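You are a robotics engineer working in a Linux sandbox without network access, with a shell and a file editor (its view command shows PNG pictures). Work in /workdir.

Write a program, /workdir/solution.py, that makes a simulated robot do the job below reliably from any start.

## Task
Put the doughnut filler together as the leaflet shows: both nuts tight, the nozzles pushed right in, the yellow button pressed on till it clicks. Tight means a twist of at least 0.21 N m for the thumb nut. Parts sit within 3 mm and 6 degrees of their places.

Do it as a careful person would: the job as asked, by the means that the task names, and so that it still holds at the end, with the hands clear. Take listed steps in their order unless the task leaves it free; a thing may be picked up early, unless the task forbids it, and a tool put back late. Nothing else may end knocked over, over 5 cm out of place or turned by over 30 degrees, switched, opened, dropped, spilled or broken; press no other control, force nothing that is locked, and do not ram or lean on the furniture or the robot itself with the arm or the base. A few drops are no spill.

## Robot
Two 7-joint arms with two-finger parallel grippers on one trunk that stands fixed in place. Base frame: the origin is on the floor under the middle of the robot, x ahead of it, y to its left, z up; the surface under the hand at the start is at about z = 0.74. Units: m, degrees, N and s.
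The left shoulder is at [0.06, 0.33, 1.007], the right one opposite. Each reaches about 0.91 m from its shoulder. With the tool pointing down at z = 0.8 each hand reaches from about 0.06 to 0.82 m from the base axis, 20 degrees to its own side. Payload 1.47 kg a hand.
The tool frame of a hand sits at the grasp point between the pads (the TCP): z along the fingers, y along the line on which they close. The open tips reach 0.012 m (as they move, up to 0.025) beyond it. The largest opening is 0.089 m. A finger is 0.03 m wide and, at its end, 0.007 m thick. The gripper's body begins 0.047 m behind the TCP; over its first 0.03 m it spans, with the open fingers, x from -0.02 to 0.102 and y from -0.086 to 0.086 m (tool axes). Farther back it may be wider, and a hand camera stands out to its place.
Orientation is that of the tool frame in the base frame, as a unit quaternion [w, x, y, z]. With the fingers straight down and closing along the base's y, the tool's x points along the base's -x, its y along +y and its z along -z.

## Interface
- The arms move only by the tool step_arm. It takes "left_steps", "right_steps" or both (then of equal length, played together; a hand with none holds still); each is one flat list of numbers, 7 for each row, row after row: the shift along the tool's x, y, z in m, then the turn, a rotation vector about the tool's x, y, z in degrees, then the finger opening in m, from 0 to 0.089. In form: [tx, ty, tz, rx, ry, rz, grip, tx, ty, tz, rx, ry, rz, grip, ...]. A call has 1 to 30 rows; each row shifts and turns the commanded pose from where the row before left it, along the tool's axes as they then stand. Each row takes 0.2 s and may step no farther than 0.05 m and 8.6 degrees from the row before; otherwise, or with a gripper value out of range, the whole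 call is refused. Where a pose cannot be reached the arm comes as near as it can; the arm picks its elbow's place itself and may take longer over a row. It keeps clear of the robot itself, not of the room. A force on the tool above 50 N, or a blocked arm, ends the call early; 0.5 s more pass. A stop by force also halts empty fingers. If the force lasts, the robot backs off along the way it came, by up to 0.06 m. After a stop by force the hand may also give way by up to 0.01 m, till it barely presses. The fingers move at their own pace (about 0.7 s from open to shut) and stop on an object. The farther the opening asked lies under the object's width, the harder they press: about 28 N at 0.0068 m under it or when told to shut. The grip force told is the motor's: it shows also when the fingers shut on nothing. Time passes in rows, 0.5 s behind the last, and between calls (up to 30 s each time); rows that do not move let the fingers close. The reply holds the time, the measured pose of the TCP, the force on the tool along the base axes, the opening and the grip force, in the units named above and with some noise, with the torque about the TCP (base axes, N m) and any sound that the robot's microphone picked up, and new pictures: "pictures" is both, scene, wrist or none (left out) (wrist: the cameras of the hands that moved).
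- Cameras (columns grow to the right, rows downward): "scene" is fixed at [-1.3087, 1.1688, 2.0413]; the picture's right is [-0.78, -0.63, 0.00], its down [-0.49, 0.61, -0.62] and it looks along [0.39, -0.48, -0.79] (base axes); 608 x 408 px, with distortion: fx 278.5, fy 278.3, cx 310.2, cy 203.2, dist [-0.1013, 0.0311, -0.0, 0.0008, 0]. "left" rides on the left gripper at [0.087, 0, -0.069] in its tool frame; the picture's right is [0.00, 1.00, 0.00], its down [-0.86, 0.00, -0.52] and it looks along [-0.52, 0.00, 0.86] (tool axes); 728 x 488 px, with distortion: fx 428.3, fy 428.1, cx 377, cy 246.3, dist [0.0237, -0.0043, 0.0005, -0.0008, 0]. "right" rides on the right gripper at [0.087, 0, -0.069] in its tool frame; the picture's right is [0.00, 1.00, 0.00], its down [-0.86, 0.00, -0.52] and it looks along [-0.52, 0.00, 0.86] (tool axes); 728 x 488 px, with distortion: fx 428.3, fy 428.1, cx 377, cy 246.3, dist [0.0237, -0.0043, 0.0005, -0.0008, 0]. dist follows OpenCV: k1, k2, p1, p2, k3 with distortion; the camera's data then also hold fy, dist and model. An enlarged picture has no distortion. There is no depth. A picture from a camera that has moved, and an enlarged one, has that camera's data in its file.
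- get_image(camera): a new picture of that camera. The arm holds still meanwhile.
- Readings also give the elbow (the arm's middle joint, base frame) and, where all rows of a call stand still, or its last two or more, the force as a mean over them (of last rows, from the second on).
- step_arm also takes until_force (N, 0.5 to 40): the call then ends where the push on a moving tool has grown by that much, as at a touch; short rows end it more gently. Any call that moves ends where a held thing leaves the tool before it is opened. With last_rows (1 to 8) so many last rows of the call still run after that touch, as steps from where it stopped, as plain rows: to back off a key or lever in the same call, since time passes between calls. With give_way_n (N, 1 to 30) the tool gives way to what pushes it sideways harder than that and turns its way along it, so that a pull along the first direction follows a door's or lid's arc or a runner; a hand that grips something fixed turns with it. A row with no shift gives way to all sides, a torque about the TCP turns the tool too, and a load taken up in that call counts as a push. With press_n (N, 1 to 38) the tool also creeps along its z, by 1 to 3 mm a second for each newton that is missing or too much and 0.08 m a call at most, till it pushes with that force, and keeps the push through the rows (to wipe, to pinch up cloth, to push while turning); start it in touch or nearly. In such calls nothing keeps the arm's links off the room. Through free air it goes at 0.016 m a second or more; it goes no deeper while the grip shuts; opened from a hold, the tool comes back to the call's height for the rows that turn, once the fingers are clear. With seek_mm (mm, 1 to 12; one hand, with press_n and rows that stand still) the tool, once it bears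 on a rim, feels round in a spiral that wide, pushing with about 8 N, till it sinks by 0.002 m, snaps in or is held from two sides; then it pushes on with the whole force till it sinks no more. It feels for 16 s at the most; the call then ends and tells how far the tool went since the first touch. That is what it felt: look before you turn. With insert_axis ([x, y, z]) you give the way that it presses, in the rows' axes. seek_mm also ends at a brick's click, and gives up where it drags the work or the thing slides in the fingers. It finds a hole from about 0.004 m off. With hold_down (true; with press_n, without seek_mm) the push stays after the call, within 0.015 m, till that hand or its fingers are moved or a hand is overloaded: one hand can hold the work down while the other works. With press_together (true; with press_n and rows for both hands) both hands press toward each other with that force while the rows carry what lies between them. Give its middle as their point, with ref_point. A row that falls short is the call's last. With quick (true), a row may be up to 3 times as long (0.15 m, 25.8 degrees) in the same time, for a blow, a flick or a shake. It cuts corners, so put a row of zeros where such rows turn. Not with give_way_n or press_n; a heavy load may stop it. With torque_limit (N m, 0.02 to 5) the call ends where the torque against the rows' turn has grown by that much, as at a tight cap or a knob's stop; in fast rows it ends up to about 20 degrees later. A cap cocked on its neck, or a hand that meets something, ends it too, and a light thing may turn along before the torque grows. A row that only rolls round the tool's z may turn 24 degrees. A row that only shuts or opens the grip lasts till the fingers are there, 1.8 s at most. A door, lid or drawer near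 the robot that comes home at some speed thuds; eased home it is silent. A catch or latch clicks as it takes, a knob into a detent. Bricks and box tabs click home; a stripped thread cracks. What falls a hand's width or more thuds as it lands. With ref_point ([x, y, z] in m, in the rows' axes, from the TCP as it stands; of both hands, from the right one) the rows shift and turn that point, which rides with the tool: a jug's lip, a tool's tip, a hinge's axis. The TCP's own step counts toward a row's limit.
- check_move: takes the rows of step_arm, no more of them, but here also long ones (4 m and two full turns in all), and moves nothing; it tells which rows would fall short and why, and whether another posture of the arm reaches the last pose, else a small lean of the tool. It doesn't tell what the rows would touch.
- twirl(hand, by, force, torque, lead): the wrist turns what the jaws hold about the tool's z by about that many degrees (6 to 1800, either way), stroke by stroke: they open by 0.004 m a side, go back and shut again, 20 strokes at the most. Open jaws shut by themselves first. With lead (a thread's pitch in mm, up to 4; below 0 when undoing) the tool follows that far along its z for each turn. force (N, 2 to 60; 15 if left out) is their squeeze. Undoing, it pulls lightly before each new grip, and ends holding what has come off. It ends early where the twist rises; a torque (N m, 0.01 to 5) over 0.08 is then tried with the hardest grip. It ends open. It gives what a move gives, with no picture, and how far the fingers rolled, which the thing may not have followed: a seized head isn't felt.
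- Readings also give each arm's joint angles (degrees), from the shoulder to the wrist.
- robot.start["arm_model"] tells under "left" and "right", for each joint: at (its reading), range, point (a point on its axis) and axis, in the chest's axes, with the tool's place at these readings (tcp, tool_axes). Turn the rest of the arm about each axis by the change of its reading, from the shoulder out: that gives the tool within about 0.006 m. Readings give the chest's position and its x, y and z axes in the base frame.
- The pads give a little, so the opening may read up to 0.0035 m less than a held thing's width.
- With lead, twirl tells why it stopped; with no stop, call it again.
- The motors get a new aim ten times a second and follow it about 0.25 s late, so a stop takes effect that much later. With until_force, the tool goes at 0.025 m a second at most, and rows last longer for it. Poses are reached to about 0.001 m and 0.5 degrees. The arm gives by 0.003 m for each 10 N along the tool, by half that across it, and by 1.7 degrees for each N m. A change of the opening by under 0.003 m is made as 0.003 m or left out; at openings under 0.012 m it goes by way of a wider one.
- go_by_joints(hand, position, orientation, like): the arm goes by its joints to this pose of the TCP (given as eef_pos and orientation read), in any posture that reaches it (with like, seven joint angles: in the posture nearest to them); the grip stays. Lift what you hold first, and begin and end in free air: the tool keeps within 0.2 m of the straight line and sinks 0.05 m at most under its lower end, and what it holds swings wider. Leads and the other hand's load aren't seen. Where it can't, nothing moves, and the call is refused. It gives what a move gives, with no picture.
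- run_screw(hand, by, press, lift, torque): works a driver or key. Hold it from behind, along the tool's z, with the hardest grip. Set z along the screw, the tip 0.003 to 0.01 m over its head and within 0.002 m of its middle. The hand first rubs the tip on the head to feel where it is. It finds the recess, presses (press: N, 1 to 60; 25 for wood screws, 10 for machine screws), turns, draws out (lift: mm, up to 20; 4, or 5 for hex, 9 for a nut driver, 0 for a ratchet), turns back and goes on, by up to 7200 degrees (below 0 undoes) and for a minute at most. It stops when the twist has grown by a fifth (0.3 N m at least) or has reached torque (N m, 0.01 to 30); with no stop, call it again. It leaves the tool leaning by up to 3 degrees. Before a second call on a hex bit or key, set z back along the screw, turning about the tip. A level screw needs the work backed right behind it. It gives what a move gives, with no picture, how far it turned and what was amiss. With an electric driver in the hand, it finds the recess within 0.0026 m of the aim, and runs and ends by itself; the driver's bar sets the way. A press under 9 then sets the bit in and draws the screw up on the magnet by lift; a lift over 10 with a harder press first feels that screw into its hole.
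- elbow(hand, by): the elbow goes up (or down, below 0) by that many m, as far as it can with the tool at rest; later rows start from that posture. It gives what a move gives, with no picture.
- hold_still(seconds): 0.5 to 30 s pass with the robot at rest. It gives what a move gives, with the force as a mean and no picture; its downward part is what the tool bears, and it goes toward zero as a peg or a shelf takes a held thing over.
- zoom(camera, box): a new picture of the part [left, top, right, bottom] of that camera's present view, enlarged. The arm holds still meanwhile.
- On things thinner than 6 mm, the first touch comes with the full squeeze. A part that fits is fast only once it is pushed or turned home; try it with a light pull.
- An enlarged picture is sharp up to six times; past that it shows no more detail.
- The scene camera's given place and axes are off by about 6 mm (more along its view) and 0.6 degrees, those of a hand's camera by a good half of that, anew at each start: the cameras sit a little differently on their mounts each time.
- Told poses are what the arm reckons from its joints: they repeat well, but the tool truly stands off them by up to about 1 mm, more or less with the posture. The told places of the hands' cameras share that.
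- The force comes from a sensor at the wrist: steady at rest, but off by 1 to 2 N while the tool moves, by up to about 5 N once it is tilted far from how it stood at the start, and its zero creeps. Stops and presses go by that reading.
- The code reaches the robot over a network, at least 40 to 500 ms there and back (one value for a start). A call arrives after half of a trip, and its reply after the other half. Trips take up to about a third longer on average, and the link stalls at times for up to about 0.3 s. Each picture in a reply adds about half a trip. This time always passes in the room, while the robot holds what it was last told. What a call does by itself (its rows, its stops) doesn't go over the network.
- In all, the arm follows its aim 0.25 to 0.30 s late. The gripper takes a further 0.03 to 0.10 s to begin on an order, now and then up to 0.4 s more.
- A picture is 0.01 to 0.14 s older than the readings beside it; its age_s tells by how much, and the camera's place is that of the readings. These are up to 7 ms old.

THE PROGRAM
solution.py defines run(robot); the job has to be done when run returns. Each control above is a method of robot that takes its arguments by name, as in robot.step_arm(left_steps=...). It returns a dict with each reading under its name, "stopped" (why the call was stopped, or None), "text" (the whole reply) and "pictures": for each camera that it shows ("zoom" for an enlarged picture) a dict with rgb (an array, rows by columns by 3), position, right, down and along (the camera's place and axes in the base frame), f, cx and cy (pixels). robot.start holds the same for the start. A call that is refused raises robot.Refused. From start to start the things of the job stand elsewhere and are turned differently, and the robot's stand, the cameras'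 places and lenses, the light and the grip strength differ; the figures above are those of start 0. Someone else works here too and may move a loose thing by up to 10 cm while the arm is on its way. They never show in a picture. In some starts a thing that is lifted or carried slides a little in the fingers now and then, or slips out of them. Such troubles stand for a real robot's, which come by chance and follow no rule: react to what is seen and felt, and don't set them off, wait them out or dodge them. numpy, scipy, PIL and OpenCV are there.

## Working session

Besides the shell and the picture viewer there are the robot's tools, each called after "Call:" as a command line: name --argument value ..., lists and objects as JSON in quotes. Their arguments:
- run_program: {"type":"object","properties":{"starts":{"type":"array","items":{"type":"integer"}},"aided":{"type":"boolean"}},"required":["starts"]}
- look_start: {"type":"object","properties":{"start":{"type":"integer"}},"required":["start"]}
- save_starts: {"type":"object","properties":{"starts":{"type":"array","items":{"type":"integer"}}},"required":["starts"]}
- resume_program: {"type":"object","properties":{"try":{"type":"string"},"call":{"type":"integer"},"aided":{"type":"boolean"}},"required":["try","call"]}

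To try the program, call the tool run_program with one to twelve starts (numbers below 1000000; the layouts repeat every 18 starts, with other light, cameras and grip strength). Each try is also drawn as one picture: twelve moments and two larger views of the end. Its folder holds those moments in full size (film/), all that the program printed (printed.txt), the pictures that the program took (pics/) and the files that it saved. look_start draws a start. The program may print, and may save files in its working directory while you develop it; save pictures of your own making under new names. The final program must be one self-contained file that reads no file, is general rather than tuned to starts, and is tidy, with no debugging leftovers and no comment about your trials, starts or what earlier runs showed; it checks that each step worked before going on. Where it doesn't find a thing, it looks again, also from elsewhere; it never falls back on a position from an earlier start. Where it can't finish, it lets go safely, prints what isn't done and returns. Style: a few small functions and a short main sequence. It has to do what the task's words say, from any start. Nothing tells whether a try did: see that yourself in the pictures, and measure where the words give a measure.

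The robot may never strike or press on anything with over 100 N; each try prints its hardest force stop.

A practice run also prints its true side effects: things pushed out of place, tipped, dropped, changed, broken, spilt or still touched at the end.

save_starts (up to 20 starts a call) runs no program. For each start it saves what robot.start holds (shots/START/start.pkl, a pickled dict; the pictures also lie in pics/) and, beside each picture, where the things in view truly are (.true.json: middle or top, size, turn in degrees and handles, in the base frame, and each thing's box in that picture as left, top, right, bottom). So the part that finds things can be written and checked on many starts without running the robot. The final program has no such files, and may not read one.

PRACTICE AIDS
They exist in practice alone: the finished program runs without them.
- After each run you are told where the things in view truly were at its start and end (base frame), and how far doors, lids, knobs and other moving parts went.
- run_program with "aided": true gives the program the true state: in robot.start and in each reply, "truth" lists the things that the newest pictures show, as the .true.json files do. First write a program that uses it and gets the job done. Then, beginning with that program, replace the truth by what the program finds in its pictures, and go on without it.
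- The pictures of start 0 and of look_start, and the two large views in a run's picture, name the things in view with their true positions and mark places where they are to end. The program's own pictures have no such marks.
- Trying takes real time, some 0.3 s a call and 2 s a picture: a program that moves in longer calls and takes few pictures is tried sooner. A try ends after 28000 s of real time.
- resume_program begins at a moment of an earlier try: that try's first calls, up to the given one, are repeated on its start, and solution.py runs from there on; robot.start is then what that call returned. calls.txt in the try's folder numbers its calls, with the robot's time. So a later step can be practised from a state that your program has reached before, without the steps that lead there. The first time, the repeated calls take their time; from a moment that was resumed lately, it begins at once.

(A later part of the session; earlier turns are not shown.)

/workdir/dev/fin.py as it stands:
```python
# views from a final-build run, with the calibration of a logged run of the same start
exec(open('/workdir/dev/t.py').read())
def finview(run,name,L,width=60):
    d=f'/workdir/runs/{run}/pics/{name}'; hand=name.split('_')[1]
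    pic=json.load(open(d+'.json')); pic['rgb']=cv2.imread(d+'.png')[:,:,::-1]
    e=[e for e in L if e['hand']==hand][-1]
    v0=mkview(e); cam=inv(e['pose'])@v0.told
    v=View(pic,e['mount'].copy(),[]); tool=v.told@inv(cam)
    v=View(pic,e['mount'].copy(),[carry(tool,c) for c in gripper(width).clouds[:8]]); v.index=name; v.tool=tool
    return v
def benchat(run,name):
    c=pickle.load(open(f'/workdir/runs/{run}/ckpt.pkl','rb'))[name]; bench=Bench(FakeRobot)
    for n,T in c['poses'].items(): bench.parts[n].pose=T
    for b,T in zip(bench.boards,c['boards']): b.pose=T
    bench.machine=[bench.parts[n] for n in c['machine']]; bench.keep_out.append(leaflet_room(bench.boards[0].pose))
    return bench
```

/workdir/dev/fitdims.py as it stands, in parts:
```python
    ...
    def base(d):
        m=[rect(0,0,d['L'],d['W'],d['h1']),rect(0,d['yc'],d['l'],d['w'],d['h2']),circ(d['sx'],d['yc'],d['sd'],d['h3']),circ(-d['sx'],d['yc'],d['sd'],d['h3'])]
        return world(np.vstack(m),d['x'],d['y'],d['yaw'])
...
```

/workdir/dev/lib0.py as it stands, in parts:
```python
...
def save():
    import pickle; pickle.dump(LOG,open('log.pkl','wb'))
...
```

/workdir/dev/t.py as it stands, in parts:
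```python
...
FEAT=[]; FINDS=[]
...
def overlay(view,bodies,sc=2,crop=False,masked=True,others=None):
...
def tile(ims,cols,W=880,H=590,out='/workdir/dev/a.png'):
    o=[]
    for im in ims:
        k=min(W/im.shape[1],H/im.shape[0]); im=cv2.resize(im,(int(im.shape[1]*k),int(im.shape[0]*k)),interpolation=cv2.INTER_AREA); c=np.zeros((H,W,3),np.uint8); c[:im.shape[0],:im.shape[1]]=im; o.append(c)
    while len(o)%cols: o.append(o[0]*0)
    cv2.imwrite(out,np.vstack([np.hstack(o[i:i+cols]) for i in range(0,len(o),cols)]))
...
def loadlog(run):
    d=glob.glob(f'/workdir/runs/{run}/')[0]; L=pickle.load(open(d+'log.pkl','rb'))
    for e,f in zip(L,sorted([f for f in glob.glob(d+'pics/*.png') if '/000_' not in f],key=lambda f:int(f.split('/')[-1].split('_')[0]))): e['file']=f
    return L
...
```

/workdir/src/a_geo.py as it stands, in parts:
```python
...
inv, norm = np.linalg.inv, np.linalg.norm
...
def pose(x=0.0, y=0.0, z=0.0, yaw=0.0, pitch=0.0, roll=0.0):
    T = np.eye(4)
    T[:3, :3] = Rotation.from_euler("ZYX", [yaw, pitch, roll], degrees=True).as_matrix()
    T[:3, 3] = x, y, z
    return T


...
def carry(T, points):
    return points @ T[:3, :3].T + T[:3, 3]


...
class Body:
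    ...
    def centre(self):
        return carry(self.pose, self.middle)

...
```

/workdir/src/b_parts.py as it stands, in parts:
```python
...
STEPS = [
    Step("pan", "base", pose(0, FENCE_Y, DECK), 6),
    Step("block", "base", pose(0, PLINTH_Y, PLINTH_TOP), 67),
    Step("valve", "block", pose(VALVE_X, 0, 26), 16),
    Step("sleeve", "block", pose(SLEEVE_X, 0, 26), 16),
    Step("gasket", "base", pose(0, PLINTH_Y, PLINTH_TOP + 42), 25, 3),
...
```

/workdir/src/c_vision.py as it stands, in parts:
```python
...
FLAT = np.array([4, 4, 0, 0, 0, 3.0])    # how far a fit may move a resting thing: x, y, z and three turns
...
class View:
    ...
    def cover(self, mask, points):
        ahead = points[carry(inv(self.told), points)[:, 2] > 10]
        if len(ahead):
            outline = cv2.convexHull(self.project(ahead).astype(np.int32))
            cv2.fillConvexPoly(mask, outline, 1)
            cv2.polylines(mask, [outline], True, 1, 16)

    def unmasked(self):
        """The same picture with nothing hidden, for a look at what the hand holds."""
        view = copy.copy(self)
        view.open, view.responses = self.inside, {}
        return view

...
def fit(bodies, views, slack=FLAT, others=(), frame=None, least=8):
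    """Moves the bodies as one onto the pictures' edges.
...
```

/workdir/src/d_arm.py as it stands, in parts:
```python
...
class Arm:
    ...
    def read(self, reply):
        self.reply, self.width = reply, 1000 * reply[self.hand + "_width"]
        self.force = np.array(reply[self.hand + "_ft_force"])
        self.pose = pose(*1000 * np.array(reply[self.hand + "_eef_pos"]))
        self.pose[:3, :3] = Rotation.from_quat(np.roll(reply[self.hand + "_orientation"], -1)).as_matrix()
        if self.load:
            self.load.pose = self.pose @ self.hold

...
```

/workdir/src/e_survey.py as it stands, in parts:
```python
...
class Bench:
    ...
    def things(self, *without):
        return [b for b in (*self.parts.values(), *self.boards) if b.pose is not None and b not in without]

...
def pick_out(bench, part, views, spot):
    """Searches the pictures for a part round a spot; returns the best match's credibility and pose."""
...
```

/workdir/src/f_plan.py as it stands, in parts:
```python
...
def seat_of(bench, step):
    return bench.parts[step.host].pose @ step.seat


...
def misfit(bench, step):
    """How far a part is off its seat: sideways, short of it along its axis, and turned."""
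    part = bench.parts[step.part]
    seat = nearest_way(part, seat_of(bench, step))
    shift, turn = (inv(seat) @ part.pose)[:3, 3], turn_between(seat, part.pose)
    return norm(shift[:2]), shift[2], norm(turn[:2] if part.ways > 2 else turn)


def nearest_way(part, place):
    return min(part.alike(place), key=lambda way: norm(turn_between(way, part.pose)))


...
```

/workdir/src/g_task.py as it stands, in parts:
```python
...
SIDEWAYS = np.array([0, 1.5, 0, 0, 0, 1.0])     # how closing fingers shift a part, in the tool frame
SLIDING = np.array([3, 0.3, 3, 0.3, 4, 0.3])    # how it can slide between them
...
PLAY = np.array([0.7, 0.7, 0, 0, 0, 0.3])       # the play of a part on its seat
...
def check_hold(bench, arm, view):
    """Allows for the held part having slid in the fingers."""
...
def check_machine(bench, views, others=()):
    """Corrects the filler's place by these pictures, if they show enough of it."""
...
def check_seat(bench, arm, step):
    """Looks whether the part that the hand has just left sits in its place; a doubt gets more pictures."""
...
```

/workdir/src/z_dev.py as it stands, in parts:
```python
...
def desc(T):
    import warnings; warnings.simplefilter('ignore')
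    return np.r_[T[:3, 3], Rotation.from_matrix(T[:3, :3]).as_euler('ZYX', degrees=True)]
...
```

Call:
run_program --starts '[212]' --aided true

```text
start 212: the program ran to its end; ended at 316 s after 136 calls; force stops 0; side effects: none; picture: runs/033_start212/film.png
truly, at the start (base frame, m): doughnut filler base middle [0.545, 0.025, 0.804], turned -29.0 degrees; drip pan middle [0.41, -0.213, 0.772], turned -89.0 degrees; pump block middle [0.624, 0.312, 0.783], turned -93.0 degrees; red valve middle [0.416, -0.343, 0.775], turned -89.0 degrees; green sleeve middle [0.491, -0.341, 0.778], turned -89.0 degrees; gasket middle [0.436, 0.321, 0.771], turned -93.0 degrees; head plate middle [0.528, 0.317, 0.782], turned -93.0 degrees; custard hopper middle [0.657, -0.461, 0.781], turned 177.0 degrees; hopper lid middle [0.642, -0.188, 0.78], turned -89.0 degrees; plunger middle [0.55, -0.29, 0.792], turned -89.0 degrees; filling nozzle middle [0.707, 0.378, 0.779], turned -3.0 degrees; filling nozzle middle [0.701, 0.25, 0.779], turned -3.0 degrees; thumb nut middle [0.487, -0.171, 0.77], turned -89.0 degrees; thumb nut middle [0.489, -0.246, 0.77], turned -89.0 degrees; plunger button middle [0.546, -0.21, 0.776], turned -89.0 degrees; drying board middle [0.539, -0.26, 0.751], turned -89.0 degrees
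truly, at the end (base frame, m): doughnut filler base middle [0.547, 0.031, 0.804], turned -30.0 degrees; drip pan middle [0.41, -0.213, 0.772], turned -89.0 degrees; pump block middle [0.566, 0.065, 0.821], turned -30.0 degrees; gasket middle [0.436, 0.321, 0.771], turned -93.0 degrees; head plate middle [0.528, 0.317, 0.782], turned -93.0 degrees; hopper lid middle [0.642, -0.188, 0.78], turned -89.0 degrees; filling nozzle middle [0.708, 0.378, 0.779], turned -3.0 degrees; filling nozzle middle [0.506, 0.025, 0.808], turned -29.0 degrees; plunger button middle [0.546, -0.21, 0.776], turned -89.0 degrees; drying board middle [0.564, 0.315, 0.761], turned -93.0 degrees; drying board middle [0.539, -0.26, 0.751], turned -89.0 degrees; checked napkin middle [0.492, 0.583, 0.758], its own corners [[0.568, 0.646, 0.741], [0.497, 0.59, 0.741], [0.541, 0.477, 0.741], [0.381, 0.631, 0.741]], 29% lying open
before [(' block', [0.564, 0.061, 0.821], -29.0, 0, [0.8, 0.842]), ('nozzle', [0.708, 0.378, 0.779], -3.0, 9, [0.769, 0.789]), ('nozzle', [0.508, 0.029, 0.812], -30.0, 12, [0.8, 0.825])]
[(array([ 15.78,  23.87,   4.69, 108.72,   7.98,  48.97,  76.  ]), np.float64(0.023795957315700847))]
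[(array([ 34.89,  14.15,  -0.34, 125.39,   6.66,  33.48, 148.  ]), np.float64(0.012335182363959996))]
brace [-32.19  85.14  92.25  90.12   8.02 179.96] [ 0.4  1.3 -0.2]
touch [ -31.45  -78.5    92.25  -90.13    7.97 -179.96] [0. 0. 0.]
5 [-31.37 -77.2   91.75] [-32.1   86.21  92.25] [-1.  -3.2  1.5] [ 1.6  2.1 -0.1] 
10 [-30.93 -76.96  91.65] [-32.1   86.21  92.45] [-4.1 -8.5  2.8] [1.4 2.3 0.1] 
20 [-29.65 -76.6   90.85] [-32.18  85.94  93.15] [ -9.9 -17.7   6.3] [1.4 2.4 0.9] 
30 [-28.53 -75.3   89.25] [-32.05  87.16  93.15] [-13.9 -24.2   7.6] [2.3 3.6 0.6] 
38 [-28.63 -69.31  89.45] [-31.9   92.71  93.65] [-21.3 -33.8  12.9] [ 6.4  9.  -0.1] 
38 [-28.05 -69.33  89.45] [-31.9   92.71  93.65] [-19.9 -33.4  12.4] [6.6 8.8 0.2] 
5 [-31.36 -71.61  91.05] [-32.35  91.67  91.45] [-2.4 -3.9  1.4] [ 5.6  7.2 -0.2] 
after [(' block', [0.566, 0.065, 0.821], -30.0, 0, [0.8, 0.842]), ('nozzle', [0.708, 0.378, 0.779], -3.0, 9, [0.769, 0.789]), ('nozzle', [0.512, 0.034, 0.812], -30.0, 12, [0.8, 0.825])]
pull [-32.33  -3.35  92.25] [-0.2  0.3  0.3] 
pull [-32.33  -5.63  92.15] [-0.9  0.9  0.1] 
pull [-32.46  -8.1   92.25] [ 0.1 -0.1  0.2] 
pull [-32.71 -10.75  92.25] [0.4 0.1 0.1] 
pull [-33.02 -12.06  92.05] [0.3 0.  0.2] 
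pulled [(' block', [0.566, 0.065, 0.821], -30.0, 0, [0.8, 0.842]), ('nozzle', [0.708, 0.378, 0.779], -3.0, 9, [0.769, 0.789]), ('nozzle', [0.506, 0.025, 0.808], -29.0, 14, [0.792, 0.825])]
```

```bash
cd /workdir && ls runs/033_start212/pics | grep png | tail -14; python3 -c "
from PIL import Image
import glob
fs=sorted(glob.glob('runs/033_start212/pics/*zoom*.png'))
W=Image.new('RGB',(728*2,488*2))
for i,n in enumerate(fs[:4]):
    W.paste(Image.open(n).convert('RGB').resize((728,488)),(728*(i%2),488*(i//2)))
W.rotate(180).save('/tmp/a.png')
"
```

```text
099_left.png
100_left.png
104_left.png
105_zoom.png
106_zoom.png
107_zoom.png
108_zoom.png
139_right.png
140_right.png
145_left.png
147_left.png
150_left.png
155_right.png
167_right.png
```

View /tmp/a.png

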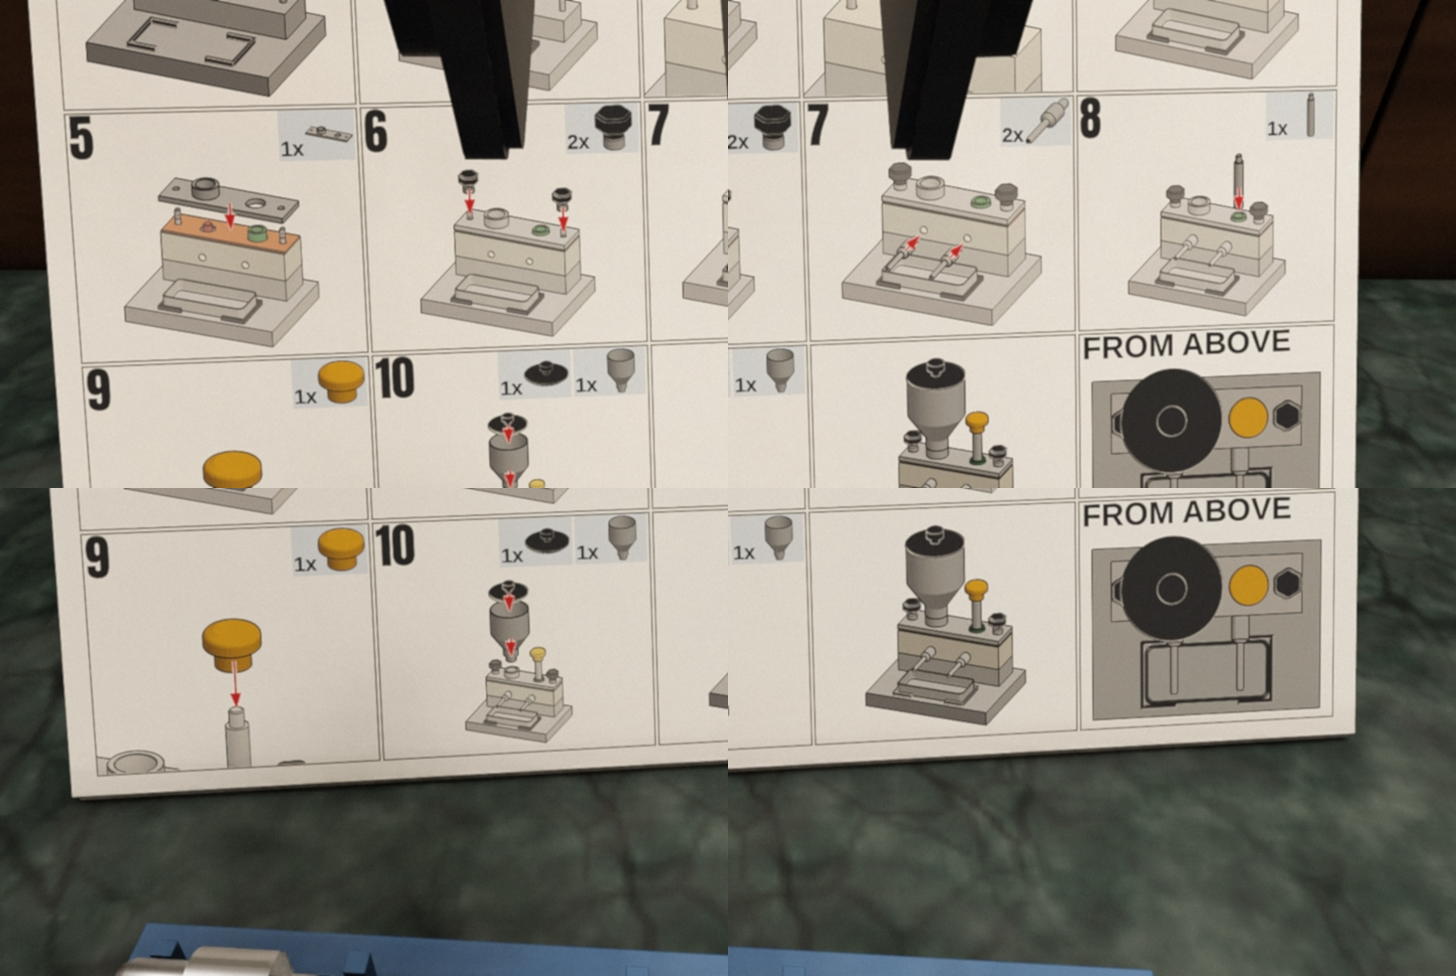

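```bash
cd /workdir && cat > dev/q4.py <<'EOF'
exec(open('/workdir/dev/fin.py').read())
NOTWIRL=False
L=loadlog('032_start212'); bench=benchat('032_start212','pan'); R='031_start212'
pan=bench.parts['pan']; st=STEPS[0]; base=bench.machine[0]
v=finview(R,'045_left',L,70); print('pick',fit([pan],[v],FLAT,bench.things()),desc(pan.pose))
v=finview(R,'050_left',L,56).unmasked(); fit([pan],[v],SIDEWAYS,frame=v.tool); hold=inv(v.tool)@pan.pose
print('held',fit([pan],[v],SLIDING/2,frame=v.tool),desc(hold)); seen=inv(v.tool)@pan.pose
arm=bench.arms[0]; arm.load,arm.hold,arm.seen=pan,hold,seen; V=[]; ims=[]
for n in ('055_left','057_left'):
    v=finview(R,n,L,56); arm.pose=v.tool; m=np.zeros_like(v.open); v.cover(m,carry(v.tool@hold,pan.hull)); v.open=v.open*(1-m)
    V.append(v); check_machine(bench,V); check_hold(bench,arm,v); print(' base',desc(base.pose),'pan rel seat',desc(inv(seat_of(bench,st))@pan.pose))
    ims.append(overlay(v,[base]))
arm.load=None
def chk(st,names,w):
    part=bench.parts[st.part]; way=inv(seat_of(bench,st))@nearest_way(part,seat_of(bench,st))
    slack = np.array([0.7, 0.7, 4, 2, 2, 15 if part.name.startswith("nut") else 0.7])
    V=[finview(R,n,L,w) for n in names]
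    for views in (V[:1],V):
        part.pose=seat_of(bench,st)@way; check_machine(bench,views,[part]); part.pose=seat_of(bench,st)@way
        q=fit([part],views,slack,bench.machine,frame=part.pose); print('placed q %.2f'%q,np.array(misfit(bench,st)),desc(base.pose))
    return V
V=chk(st,['068_left','071_left','074_left','076_left'],70)
ims+= [overlay(v,[base,pan]) for v in V[:2]]
V=[finview(R,n,L,89) for n in ('081_right','084_right','086_right')]
c,pan.pose=pick_out(bench,pan,V,np.r_[pan.centre()[:2],762]); print('find',c,np.array(misfit(bench,st)),desc(pan.pose))
for f in FEAT[:6]:
    if f: print(f[:5],desc(f[5]))
tile(ims,2)
EOF
OMP_NUM_THREADS=1 python3 dev/q4.py
```

```text
pick 0.6366761286546924 [ 409.56 -213.36  762.    -88.57    0.      0.  ]
held 0.4880391117340184 [  0.16   0.24  29.23 179.88  -0.08 179.92]
  machine view ['055_left'] q 0.67 moved [-0.28 -0.78  0.18 -0.03]
  hold view 055_left q 0.47 0.60 slid 0.5 [-0.03  0.18  0.07  0.06  0.31 -0.06]
 base [544.42  24.92 740.18 -28.8    0.     0.  ] pan rel seat [   1.2     1.19   55.8  -179.87   -0.05   -0.14]
  machine view ['055_left', '057_left'] q 0.59 moved [ 0.04 -0.66  0.68 -0.07]
  hold view 057_left q 0.46 0.57 slid 0.4 [-0.04  0.18  0.05  0.17  0.18 -0.01]
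 base [544.14  24.33 740.85 -28.87   0.     0.  ] pan rel seat [   0.42    1.4    25.11 -179.81   -0.04   -0.13]
  machine view ['068_left'] q 0.53 moved [-0.47  1.01 -1.16  0.01]
placed q 0.62 [1.59 3.07 3.22] [544.22  25.44 739.7  -28.86   0.     0.  ]
  machine view ['068_left', '071_left', '074_left', '076_left'] q 0.63 moved [ 0.2  -0.01 -0.09  0.07]
placed q 0.46 [1.05 2.85 2.74] [544.38  25.33 739.61 -28.78   0.     0.  ]
  find known pan ['081_right', '084_right', '086_right'] [0.69 0.69 0.25]
find 0.686764989036375 [1.66 0.   1.52] [526.73 -10.13 767.61 -27.26  -0.    -0.  ]
(np.float64(0.6638212616391291), np.float64(0.6122314049586777), np.float64(-0.9794087004120229), np.False_, True) [527.07 -10.86 770.28 152.25   3.36   0.3 ]
(np.float64(0.5537551841849905), np.float64(0.618374655647383), np.float64(-0.7707916508087009), np.True_, True) [527.29 -10.44 767.61 152.73   0.     0.  ]
(np.float64(0.6573730133904709), np.float64(0.6124793388429751), np.float64(-0.9738160461536154), np.False_, True) [527.06 -10.87 770.3  -27.75  -3.36  -0.33]
(np.float64(0.5607200607173781), np.float64(0.6128099173553718), np.float64(-1.0308944704491523), np.True_, True) [526.73 -10.13 767.61 -27.26  -0.    -0.  ]
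(np.float64(0.1539798365030445), np.float64(0.1544504995458674), np.float64(-3.352828615433168), np.False_, True) [ 408.2  -212.25  763.45  -89.35    2.63    4.46]
(np.float64(0.14548651232915052), np.float64(0.15169760072430963), np.float64(0.0004799692353572027), np.True_, True) [ 407.11 -213.29  762.    -88.91    0.      0.  ]
```

View /workdir/dev/a.png

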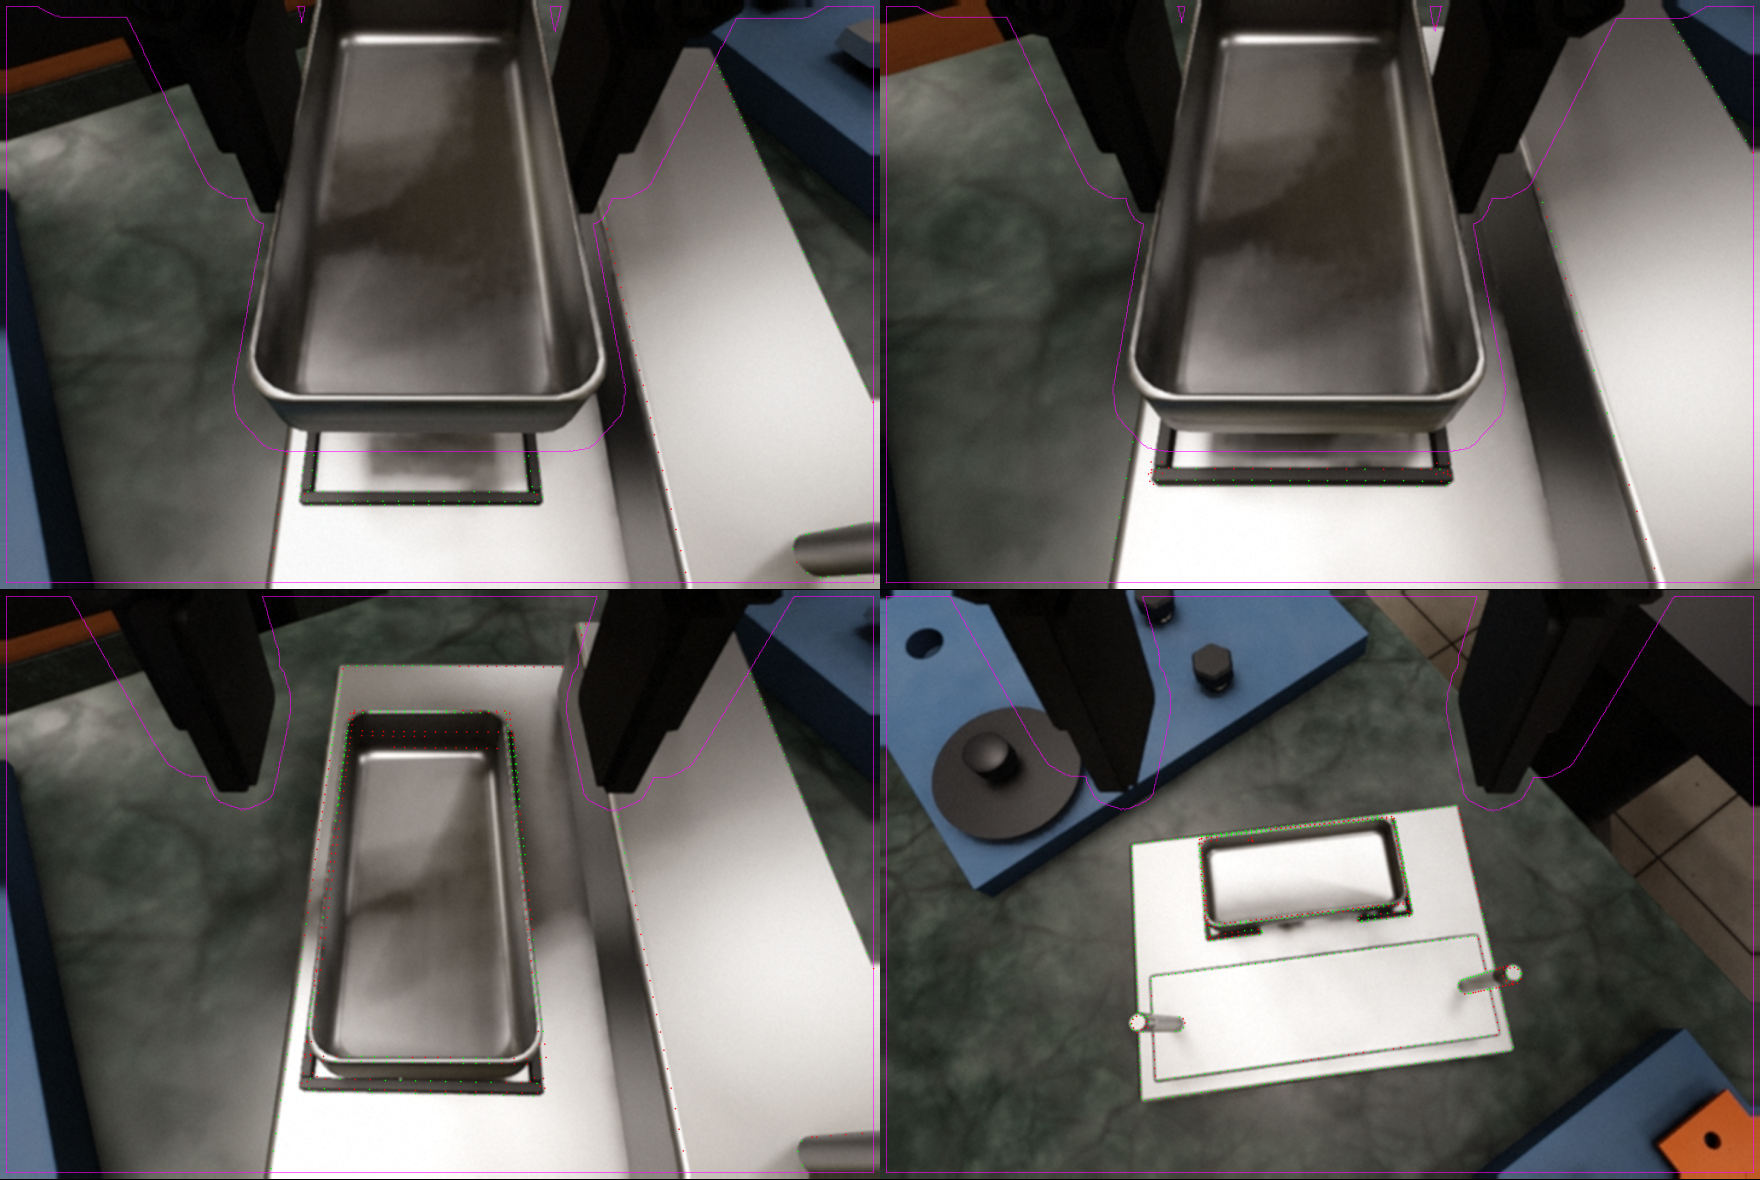

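```bash
cd /workdir && cat > dev/q5.py <<'EOF'
exec(open('/workdir/dev/fin.py').read())
NOTWIRL=False
L=loadlog('032_start212'); bench=benchat('032_start212','nut 2'); R='031_start212'
base=bench.machine[0]; st=STEPS[7]; part=bench.parts[st.part]; ims=[]
print([(b.name,desc(inv(base.pose)@b.pose)) for b in bench.machine])
bench.parts['pan'].pose=pose(526.73,-10.13,767.61,-27.26)
def chk(st,names,w):
    part=bench.parts[st.part]; way=np.eye(4)
    slack = np.array([0.7, 0.7, 4, 2, 2, 15 if part.name.startswith("nut") else 0.7])
    V=[finview(R,n,L,w) for n in names]
    for yaw in (0,15,30,45):
      way=pose(yaw=yaw)
      for views in (V[:1],V):
        part.pose=seat_of(bench,st)@way; check_machine(bench,views,[part]); part.pose=seat_of(bench,st)@way
        q=fit([part],views,slack,bench.machine,frame=part.pose); print(yaw,len(views),'placed q %.2f'%q,np.array(misfit(bench,st)),desc(base.pose)[:4],desc(part.pose)[3])
    return V
def note(*a): pass
for names in (['445_right','448_right','450_right','452_right'],['470_left','473_left','475_left','477_left'],['494_left','497_left','499_left','501_left']):
    V=chk(st,names,43); ims+=[overlay(v,[part],5,True) for v in V]; print()
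tile(ims,4,400,400)
EOF
OMP_NUM_THREADS=1 python3 dev/q5.py; grep -h "does not sit" runs/0[23]*/printed.txt | sort | uniq -c;  grep -l "does not sit" runs/0[123]*/printed.txt
```

```text
[('base', array([ 0., -0.,  0., -0.,  0., -0.])), ('pan', array([  0.5 , -41.15,  28.  ,  -0.09,  -0.  ,   0.  ])), ('block', array([-0.45, 41.19, 60.  , -0.04, -0.  ,  0.  ])), ('valve', array([-34.27,  41.73,  86.  ,   0.01,  -0.  ,   0.  ])), ('sleeve', array([39.96, 40.77, 86.  , 89.96, -0.  , -0.  ])), ('gasket', array([ -2.18,  40.13, 102.  ,   0.37,   0.  ,  -0.  ])), ('plate', array([ -0.77,  39.58, 105.  ,   0.06,  -0.  ,  -0.  ])), ('nut 1', array([-78.02,  40.59, 115.5 ,  -0.14,   0.  ,  -0.  ]))]
0 1 placed q 0.28 [0.44 0.73 1.96] [545.14  24.99 740.34 -28.75] -42.004719585589456
0 4 placed q 0.27 [0.35 0.41 2.27] [544.85  25.14 740.09 -28.74] -37.420698853034715
15 1 placed q 0.55 [ 0.36 -0.55  0.86] [545.14  24.99 740.34 -28.75] 4.69630788912047
15 4 placed q 0.61 [0.38 0.5  0.62] [544.85  25.14 740.09 -28.74] 3.6348865202958853
30 1 placed q 0.55 [ 0.39 -0.49  0.67] [545.14  24.99 740.34 -28.75] 3.420102546694912
30 4 placed q 0.61 [0.34 0.52 0.56] [544.85  25.14 740.09 -28.74] 3.1582736839311076
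45 1 placed q 0.54 [ 0.38 -0.51  0.74] [545.14  24.99 740.34 -28.75] 3.8567711392898607
45 4 placed q 0.61 [0.35 0.51 0.57] [544.85  25.14 740.09 -28.74] 3.143293590752819

0 1 placed q 0.21 [ 0.16 -0.06  2.51] [544.74  25.15 740.86 -28.78] -25.532108342779605
0 4 placed q 0.24 [0.28 0.58 1.46] [544.69  25.31 740.88 -28.71] -23.425442105817858
15 1 placed q 0.49 [ 0.9  -2.09  1.93] [544.73  25.15 740.85 -28.77] 6.09648726557591
15 4 placed q 0.50 [ 0.01 -0.15  0.31] [544.69  25.31 740.88 -28.71] 5.337237640230509
30 1 placed q 0.49 [ 1.4  -2.27  0.91] [544.73  25.15 740.86 -28.77] 4.245924963615457
30 4 placed q 0.51 [ 0.07 -0.14  0.36] [544.69  25.31 740.88 -28.71] 5.226351349742183
45 1 placed q 0.50 [ 0.92 -2.    1.72] [544.73  25.15 740.85 -28.77] 5.066572867332911
45 4 placed q 0.51 [ 0.06 -0.15  0.36] [544.69  25.31 740.89 -28.72] 5.253792313729178

0 1 placed q 0.48 [ 0.81 -1.36  0.73] [544.51  25.26 740.6  -28.93] -8.701875493601486
0 4 placed q 0.47 [ 0.04 -0.23  0.6 ] [544.66  25.22 740.82 -28.76] -8.804029522883884
15 1 placed q 0.53 [ 0.98 -1.25  1.06] [544.52  25.25 740.66 -28.93] -8.357606553009015
15 4 placed q 0.52 [ 0.07 -0.2   0.53] [544.66  25.23 740.81 -28.76] -8.02982503709354
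30 1 placed q 0.51 [ 0.82 -1.14  0.93] [544.52  25.24 740.64 -28.93] -7.954917642987586
30 4 placed q 0.52 [ 0.08 -0.2   0.56] [544.66  25.22 740.81 -28.76] -8.036344938273572
45 1 placed q 0.29 [ 0.32 -0.73  3.53] [544.52  25.25 740.66 -28.93] 15.77156385691596
45 4 placed q 0.31 [ 0.13 -0.6   1.37] [544.66  25.22 740.81 -28.76] 4.087532756306817

      1 gasket: the gasket does not sit in its place
      6 nut 2: the nut 2 does not sit in its place
      2 pan: the pan does not sit in its place
      1 plunger: the plunger does not sit in its place
runs/018_start20/printed.txt
runs/018_start21/printed.txt
runs/018_start23/printed.txt
runs/018_start24/printed.txt
runs/018_start25/printed.txt
runs/018_start26/printed.txt
runs/018_start27/printed.txt
runs/018_start32/printed.txt
runs/018_start34/printed.txt
runs/024_start105/printed.txt
runs/029_start200/printed.txt
runs/031_start212/printed.txt
runs/031_start218/printed.txt
```

View /workdir/dev/a.png

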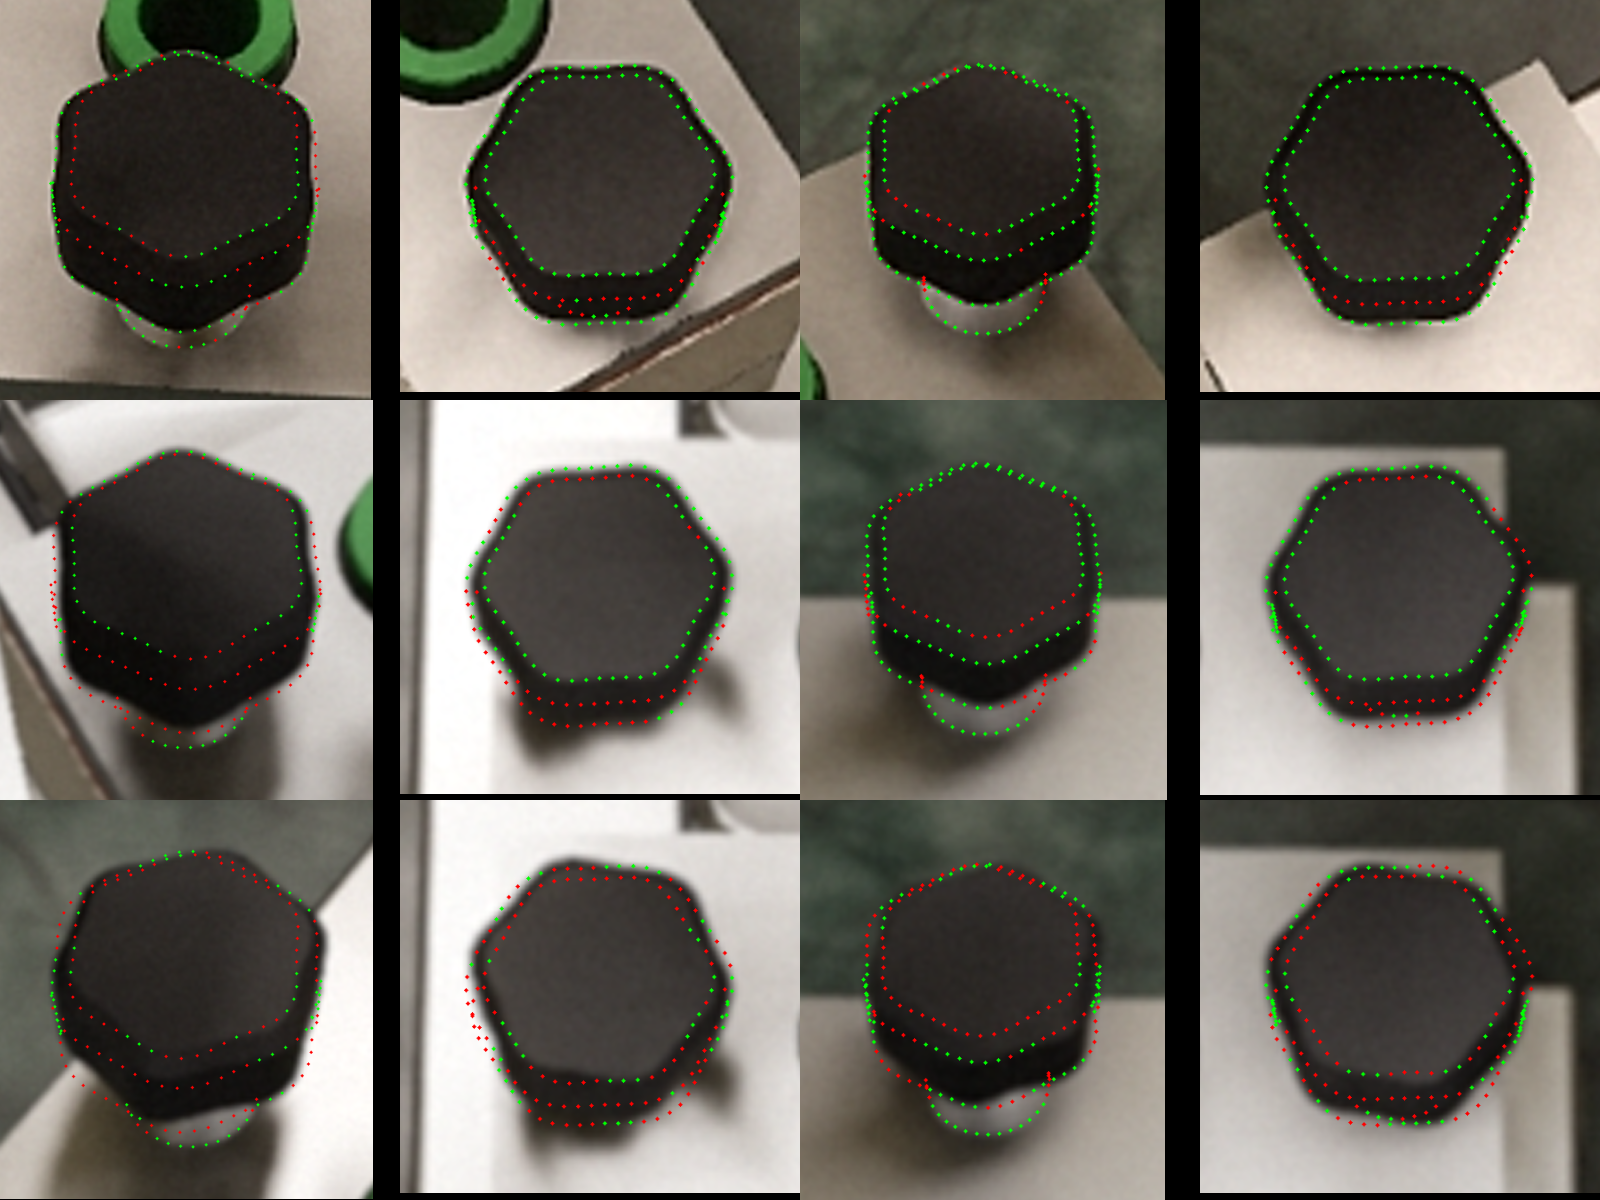

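```bash
cd /workdir && cat > dev/q6.py <<'EOF'
exec(open('/workdir/dev/fin.py').read())
NOTWIRL=False
L=loadlog('032_start212'); bench=benchat('032_start212','pan'); R='031_start212'
base=bench.machine[0]; FILES={int(f.split('/')[-1].split('_')[0]):f.split('/')[-1][:-4] for f in glob.glob(f'runs/{R}/pics/*.png')}
IM={}
def vw(n,w): return finview(R,FILES[n],L,round(w))
def armof(n): return bench.arms['right' in FILES[n]]
def pick(st,a,b=None):
    part=bench.parts[st.part]; arm=armof(a); bench.machine=[x for x in bench.machine if x is not part]
    turn = 4 if part.name.startswith("nut") else part.ways <= 2
    v=vw(a,part.width+14); q=fit([part],[v],FLAT*[1,1,1,1,1,turn],bench.things()); print('PICK',part.name,'%.2f'%q,desc(part.pose))
    if b is None: return
    v=vw(b,part.width).unmasked(); fit([part],[v],SIDEWAYS,frame=v.tool); arm.hold=inv(v.tool)@part.pose
    q=fit([part],[v],SLIDING/2,frame=v.tool); arm.seen=inv(v.tool)@part.pose; arm.load=part; print(' held %.2f'%q,desc(inv(arm.hold)),'seen',desc(arm.seen@inv(arm.hold))); IM[b]=overlay(v,[part])
def line(st,*ns):
    V=[]; arm=armof(ns[0]); part=arm.load
    for n in ns:
        v=vw(n,part.width); arm.pose=v.tool; m=np.zeros_like(v.open); v.cover(m,carry(v.tool@arm.hold,part.hull)); v.open=v.open*(1-m)
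        V.append(v); check_machine(bench,V)
        if bench.parts[st.host] is not base: fit([bench.parts[st.host]],V,PLAY,bench.machine,least=30)
        check_hold(bench,arm,v); print('   base',desc(base.pose)[:4],'rel seat',desc(inv(seat_of(bench,st))@part.pose)); IM[n]=overlay(v,bench.machine+[part],masked=False)
def chk(st,*ns):
    part=bench.parts[st.part]; arm=armof(ns[0]); arm.load=None; V=[vw(n,part.width+14) for n in ns]
    arm.look=lambda: V[0]; bench.look_at=lambda a,t,turns,h: V[1:] if turns else []
    try: check_seat(bench,arm,st)
    except Setback as s: print('SETBACK',s)
    print('   base',desc(base.pose)[:4],'rel seat',desc(inv(seat_of(bench,st))@part.pose)); bench.machine.append(part); IM[ns[0]]=overlay(V[0],bench.machine)
def fnd(st,*ns):
    part=bench.parts[st.part]; armof(ns[0]).load=None; bench.machine=[x for x in bench.machine if x is not part]
    V=[vw(n,89) for n in ns]; T=V[0].pose(); spot=T[:3,3]+T[:3,2]*(762-T[2,3])/T[2,2]
    c,part.pose=pick_out(bench,part,V,spot); print('FIND',c,desc(part.pose)); bench.machine.append(part)
S=STEPS
pick(S[0],45,50); line(S[0],55,57); chk(S[0],68,71,74,76); fnd(S[0],81,84,86)
fnd(S[1],98,100,103); pick(S[1],107,111); line(S[1],116,118); chk(S[1],125)
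pick(S[2],130,135); line(S[2],139); chk(S[2],145)
pick(S[3],149,154); line(S[3],159,161); chk(S[3],167)
g=S[4]; pick(g,172,177); line(g,181); line(g,191,193); line(g,203); fnd(g,223,226,228); pick(g,231,235); line(g,240); line(g,250); line(g,259,262)
fnd(g,282,284,286); pick(g,290,294); line(g,298); line(g,308); line(g,317); fnd(g,337,339,341); pick(g,345,349); line(g,353); chk(g,363,366,368,370)
pick(S[5],373,377); line(S[5],381); chk(S[5],388,391,393,395)
pick(S[6],398,403); line(S[6],407); chk(S[6],418)
n=S[7]; pick(n,423,427); line(n,431); chk(n,445,448,450,452); fnd(n,456,458,460); pick(n,464); chk(n,470,473,475,477); fnd(n,480,482,484); pick(n,488); chk(n,494,497,499,501)
pickle.dump(IM,open('/tmp/im.pkl','wb'))
EOF
OMP_NUM_THREADS=1 python3 dev/q6.py | grep -v "  find " | sed -E 's/ +/ /g; s/_left|_right//g'
```

```text
Traceback (most recent call last):
  File "/workdir/dev/q6.py", line 33, in <module>
    pick(S[0],45,50); line(S[0],55,57); chk(S[0],68,71,74,76); fnd(S[0],81,84,86)
    ~~~~^^^^^^^^^^^^
  File "/workdir/dev/q6.py", line 11, in pick
    v=vw(a,part.width+14); q=fit([part],[v],FLAT*[1,1,1,1,1,turn],bench.things()); print('PICK',part.name,'%.2f'%q,desc(part.pose))
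  File "/workdir/dev/q6.py", line 6, in vw
    def vw(n,w): return finview(R,FILES[n],L,round(w))
                        ~~~~~~~^^^^^^^^^^^^^^^^^^^^^^^
  File "<string>", line 7, in finview
  File "<string>", line 27, in mkview
  File "<string>", line 100, in edges
  File "/workdir/dev/q6.py", line 16, in line
    V=[]; arm=armof(ns[0]); part=arm.load
              ~~~~~^^^^^^^
  File "/workdir/dev/q6.py", line 7, in armof
    def armof(n): return bench.arms['right' in FILES[n]]
                                               ~~~~~^^^
TypeError: unhashable type: 'numpy.ndarray'
```

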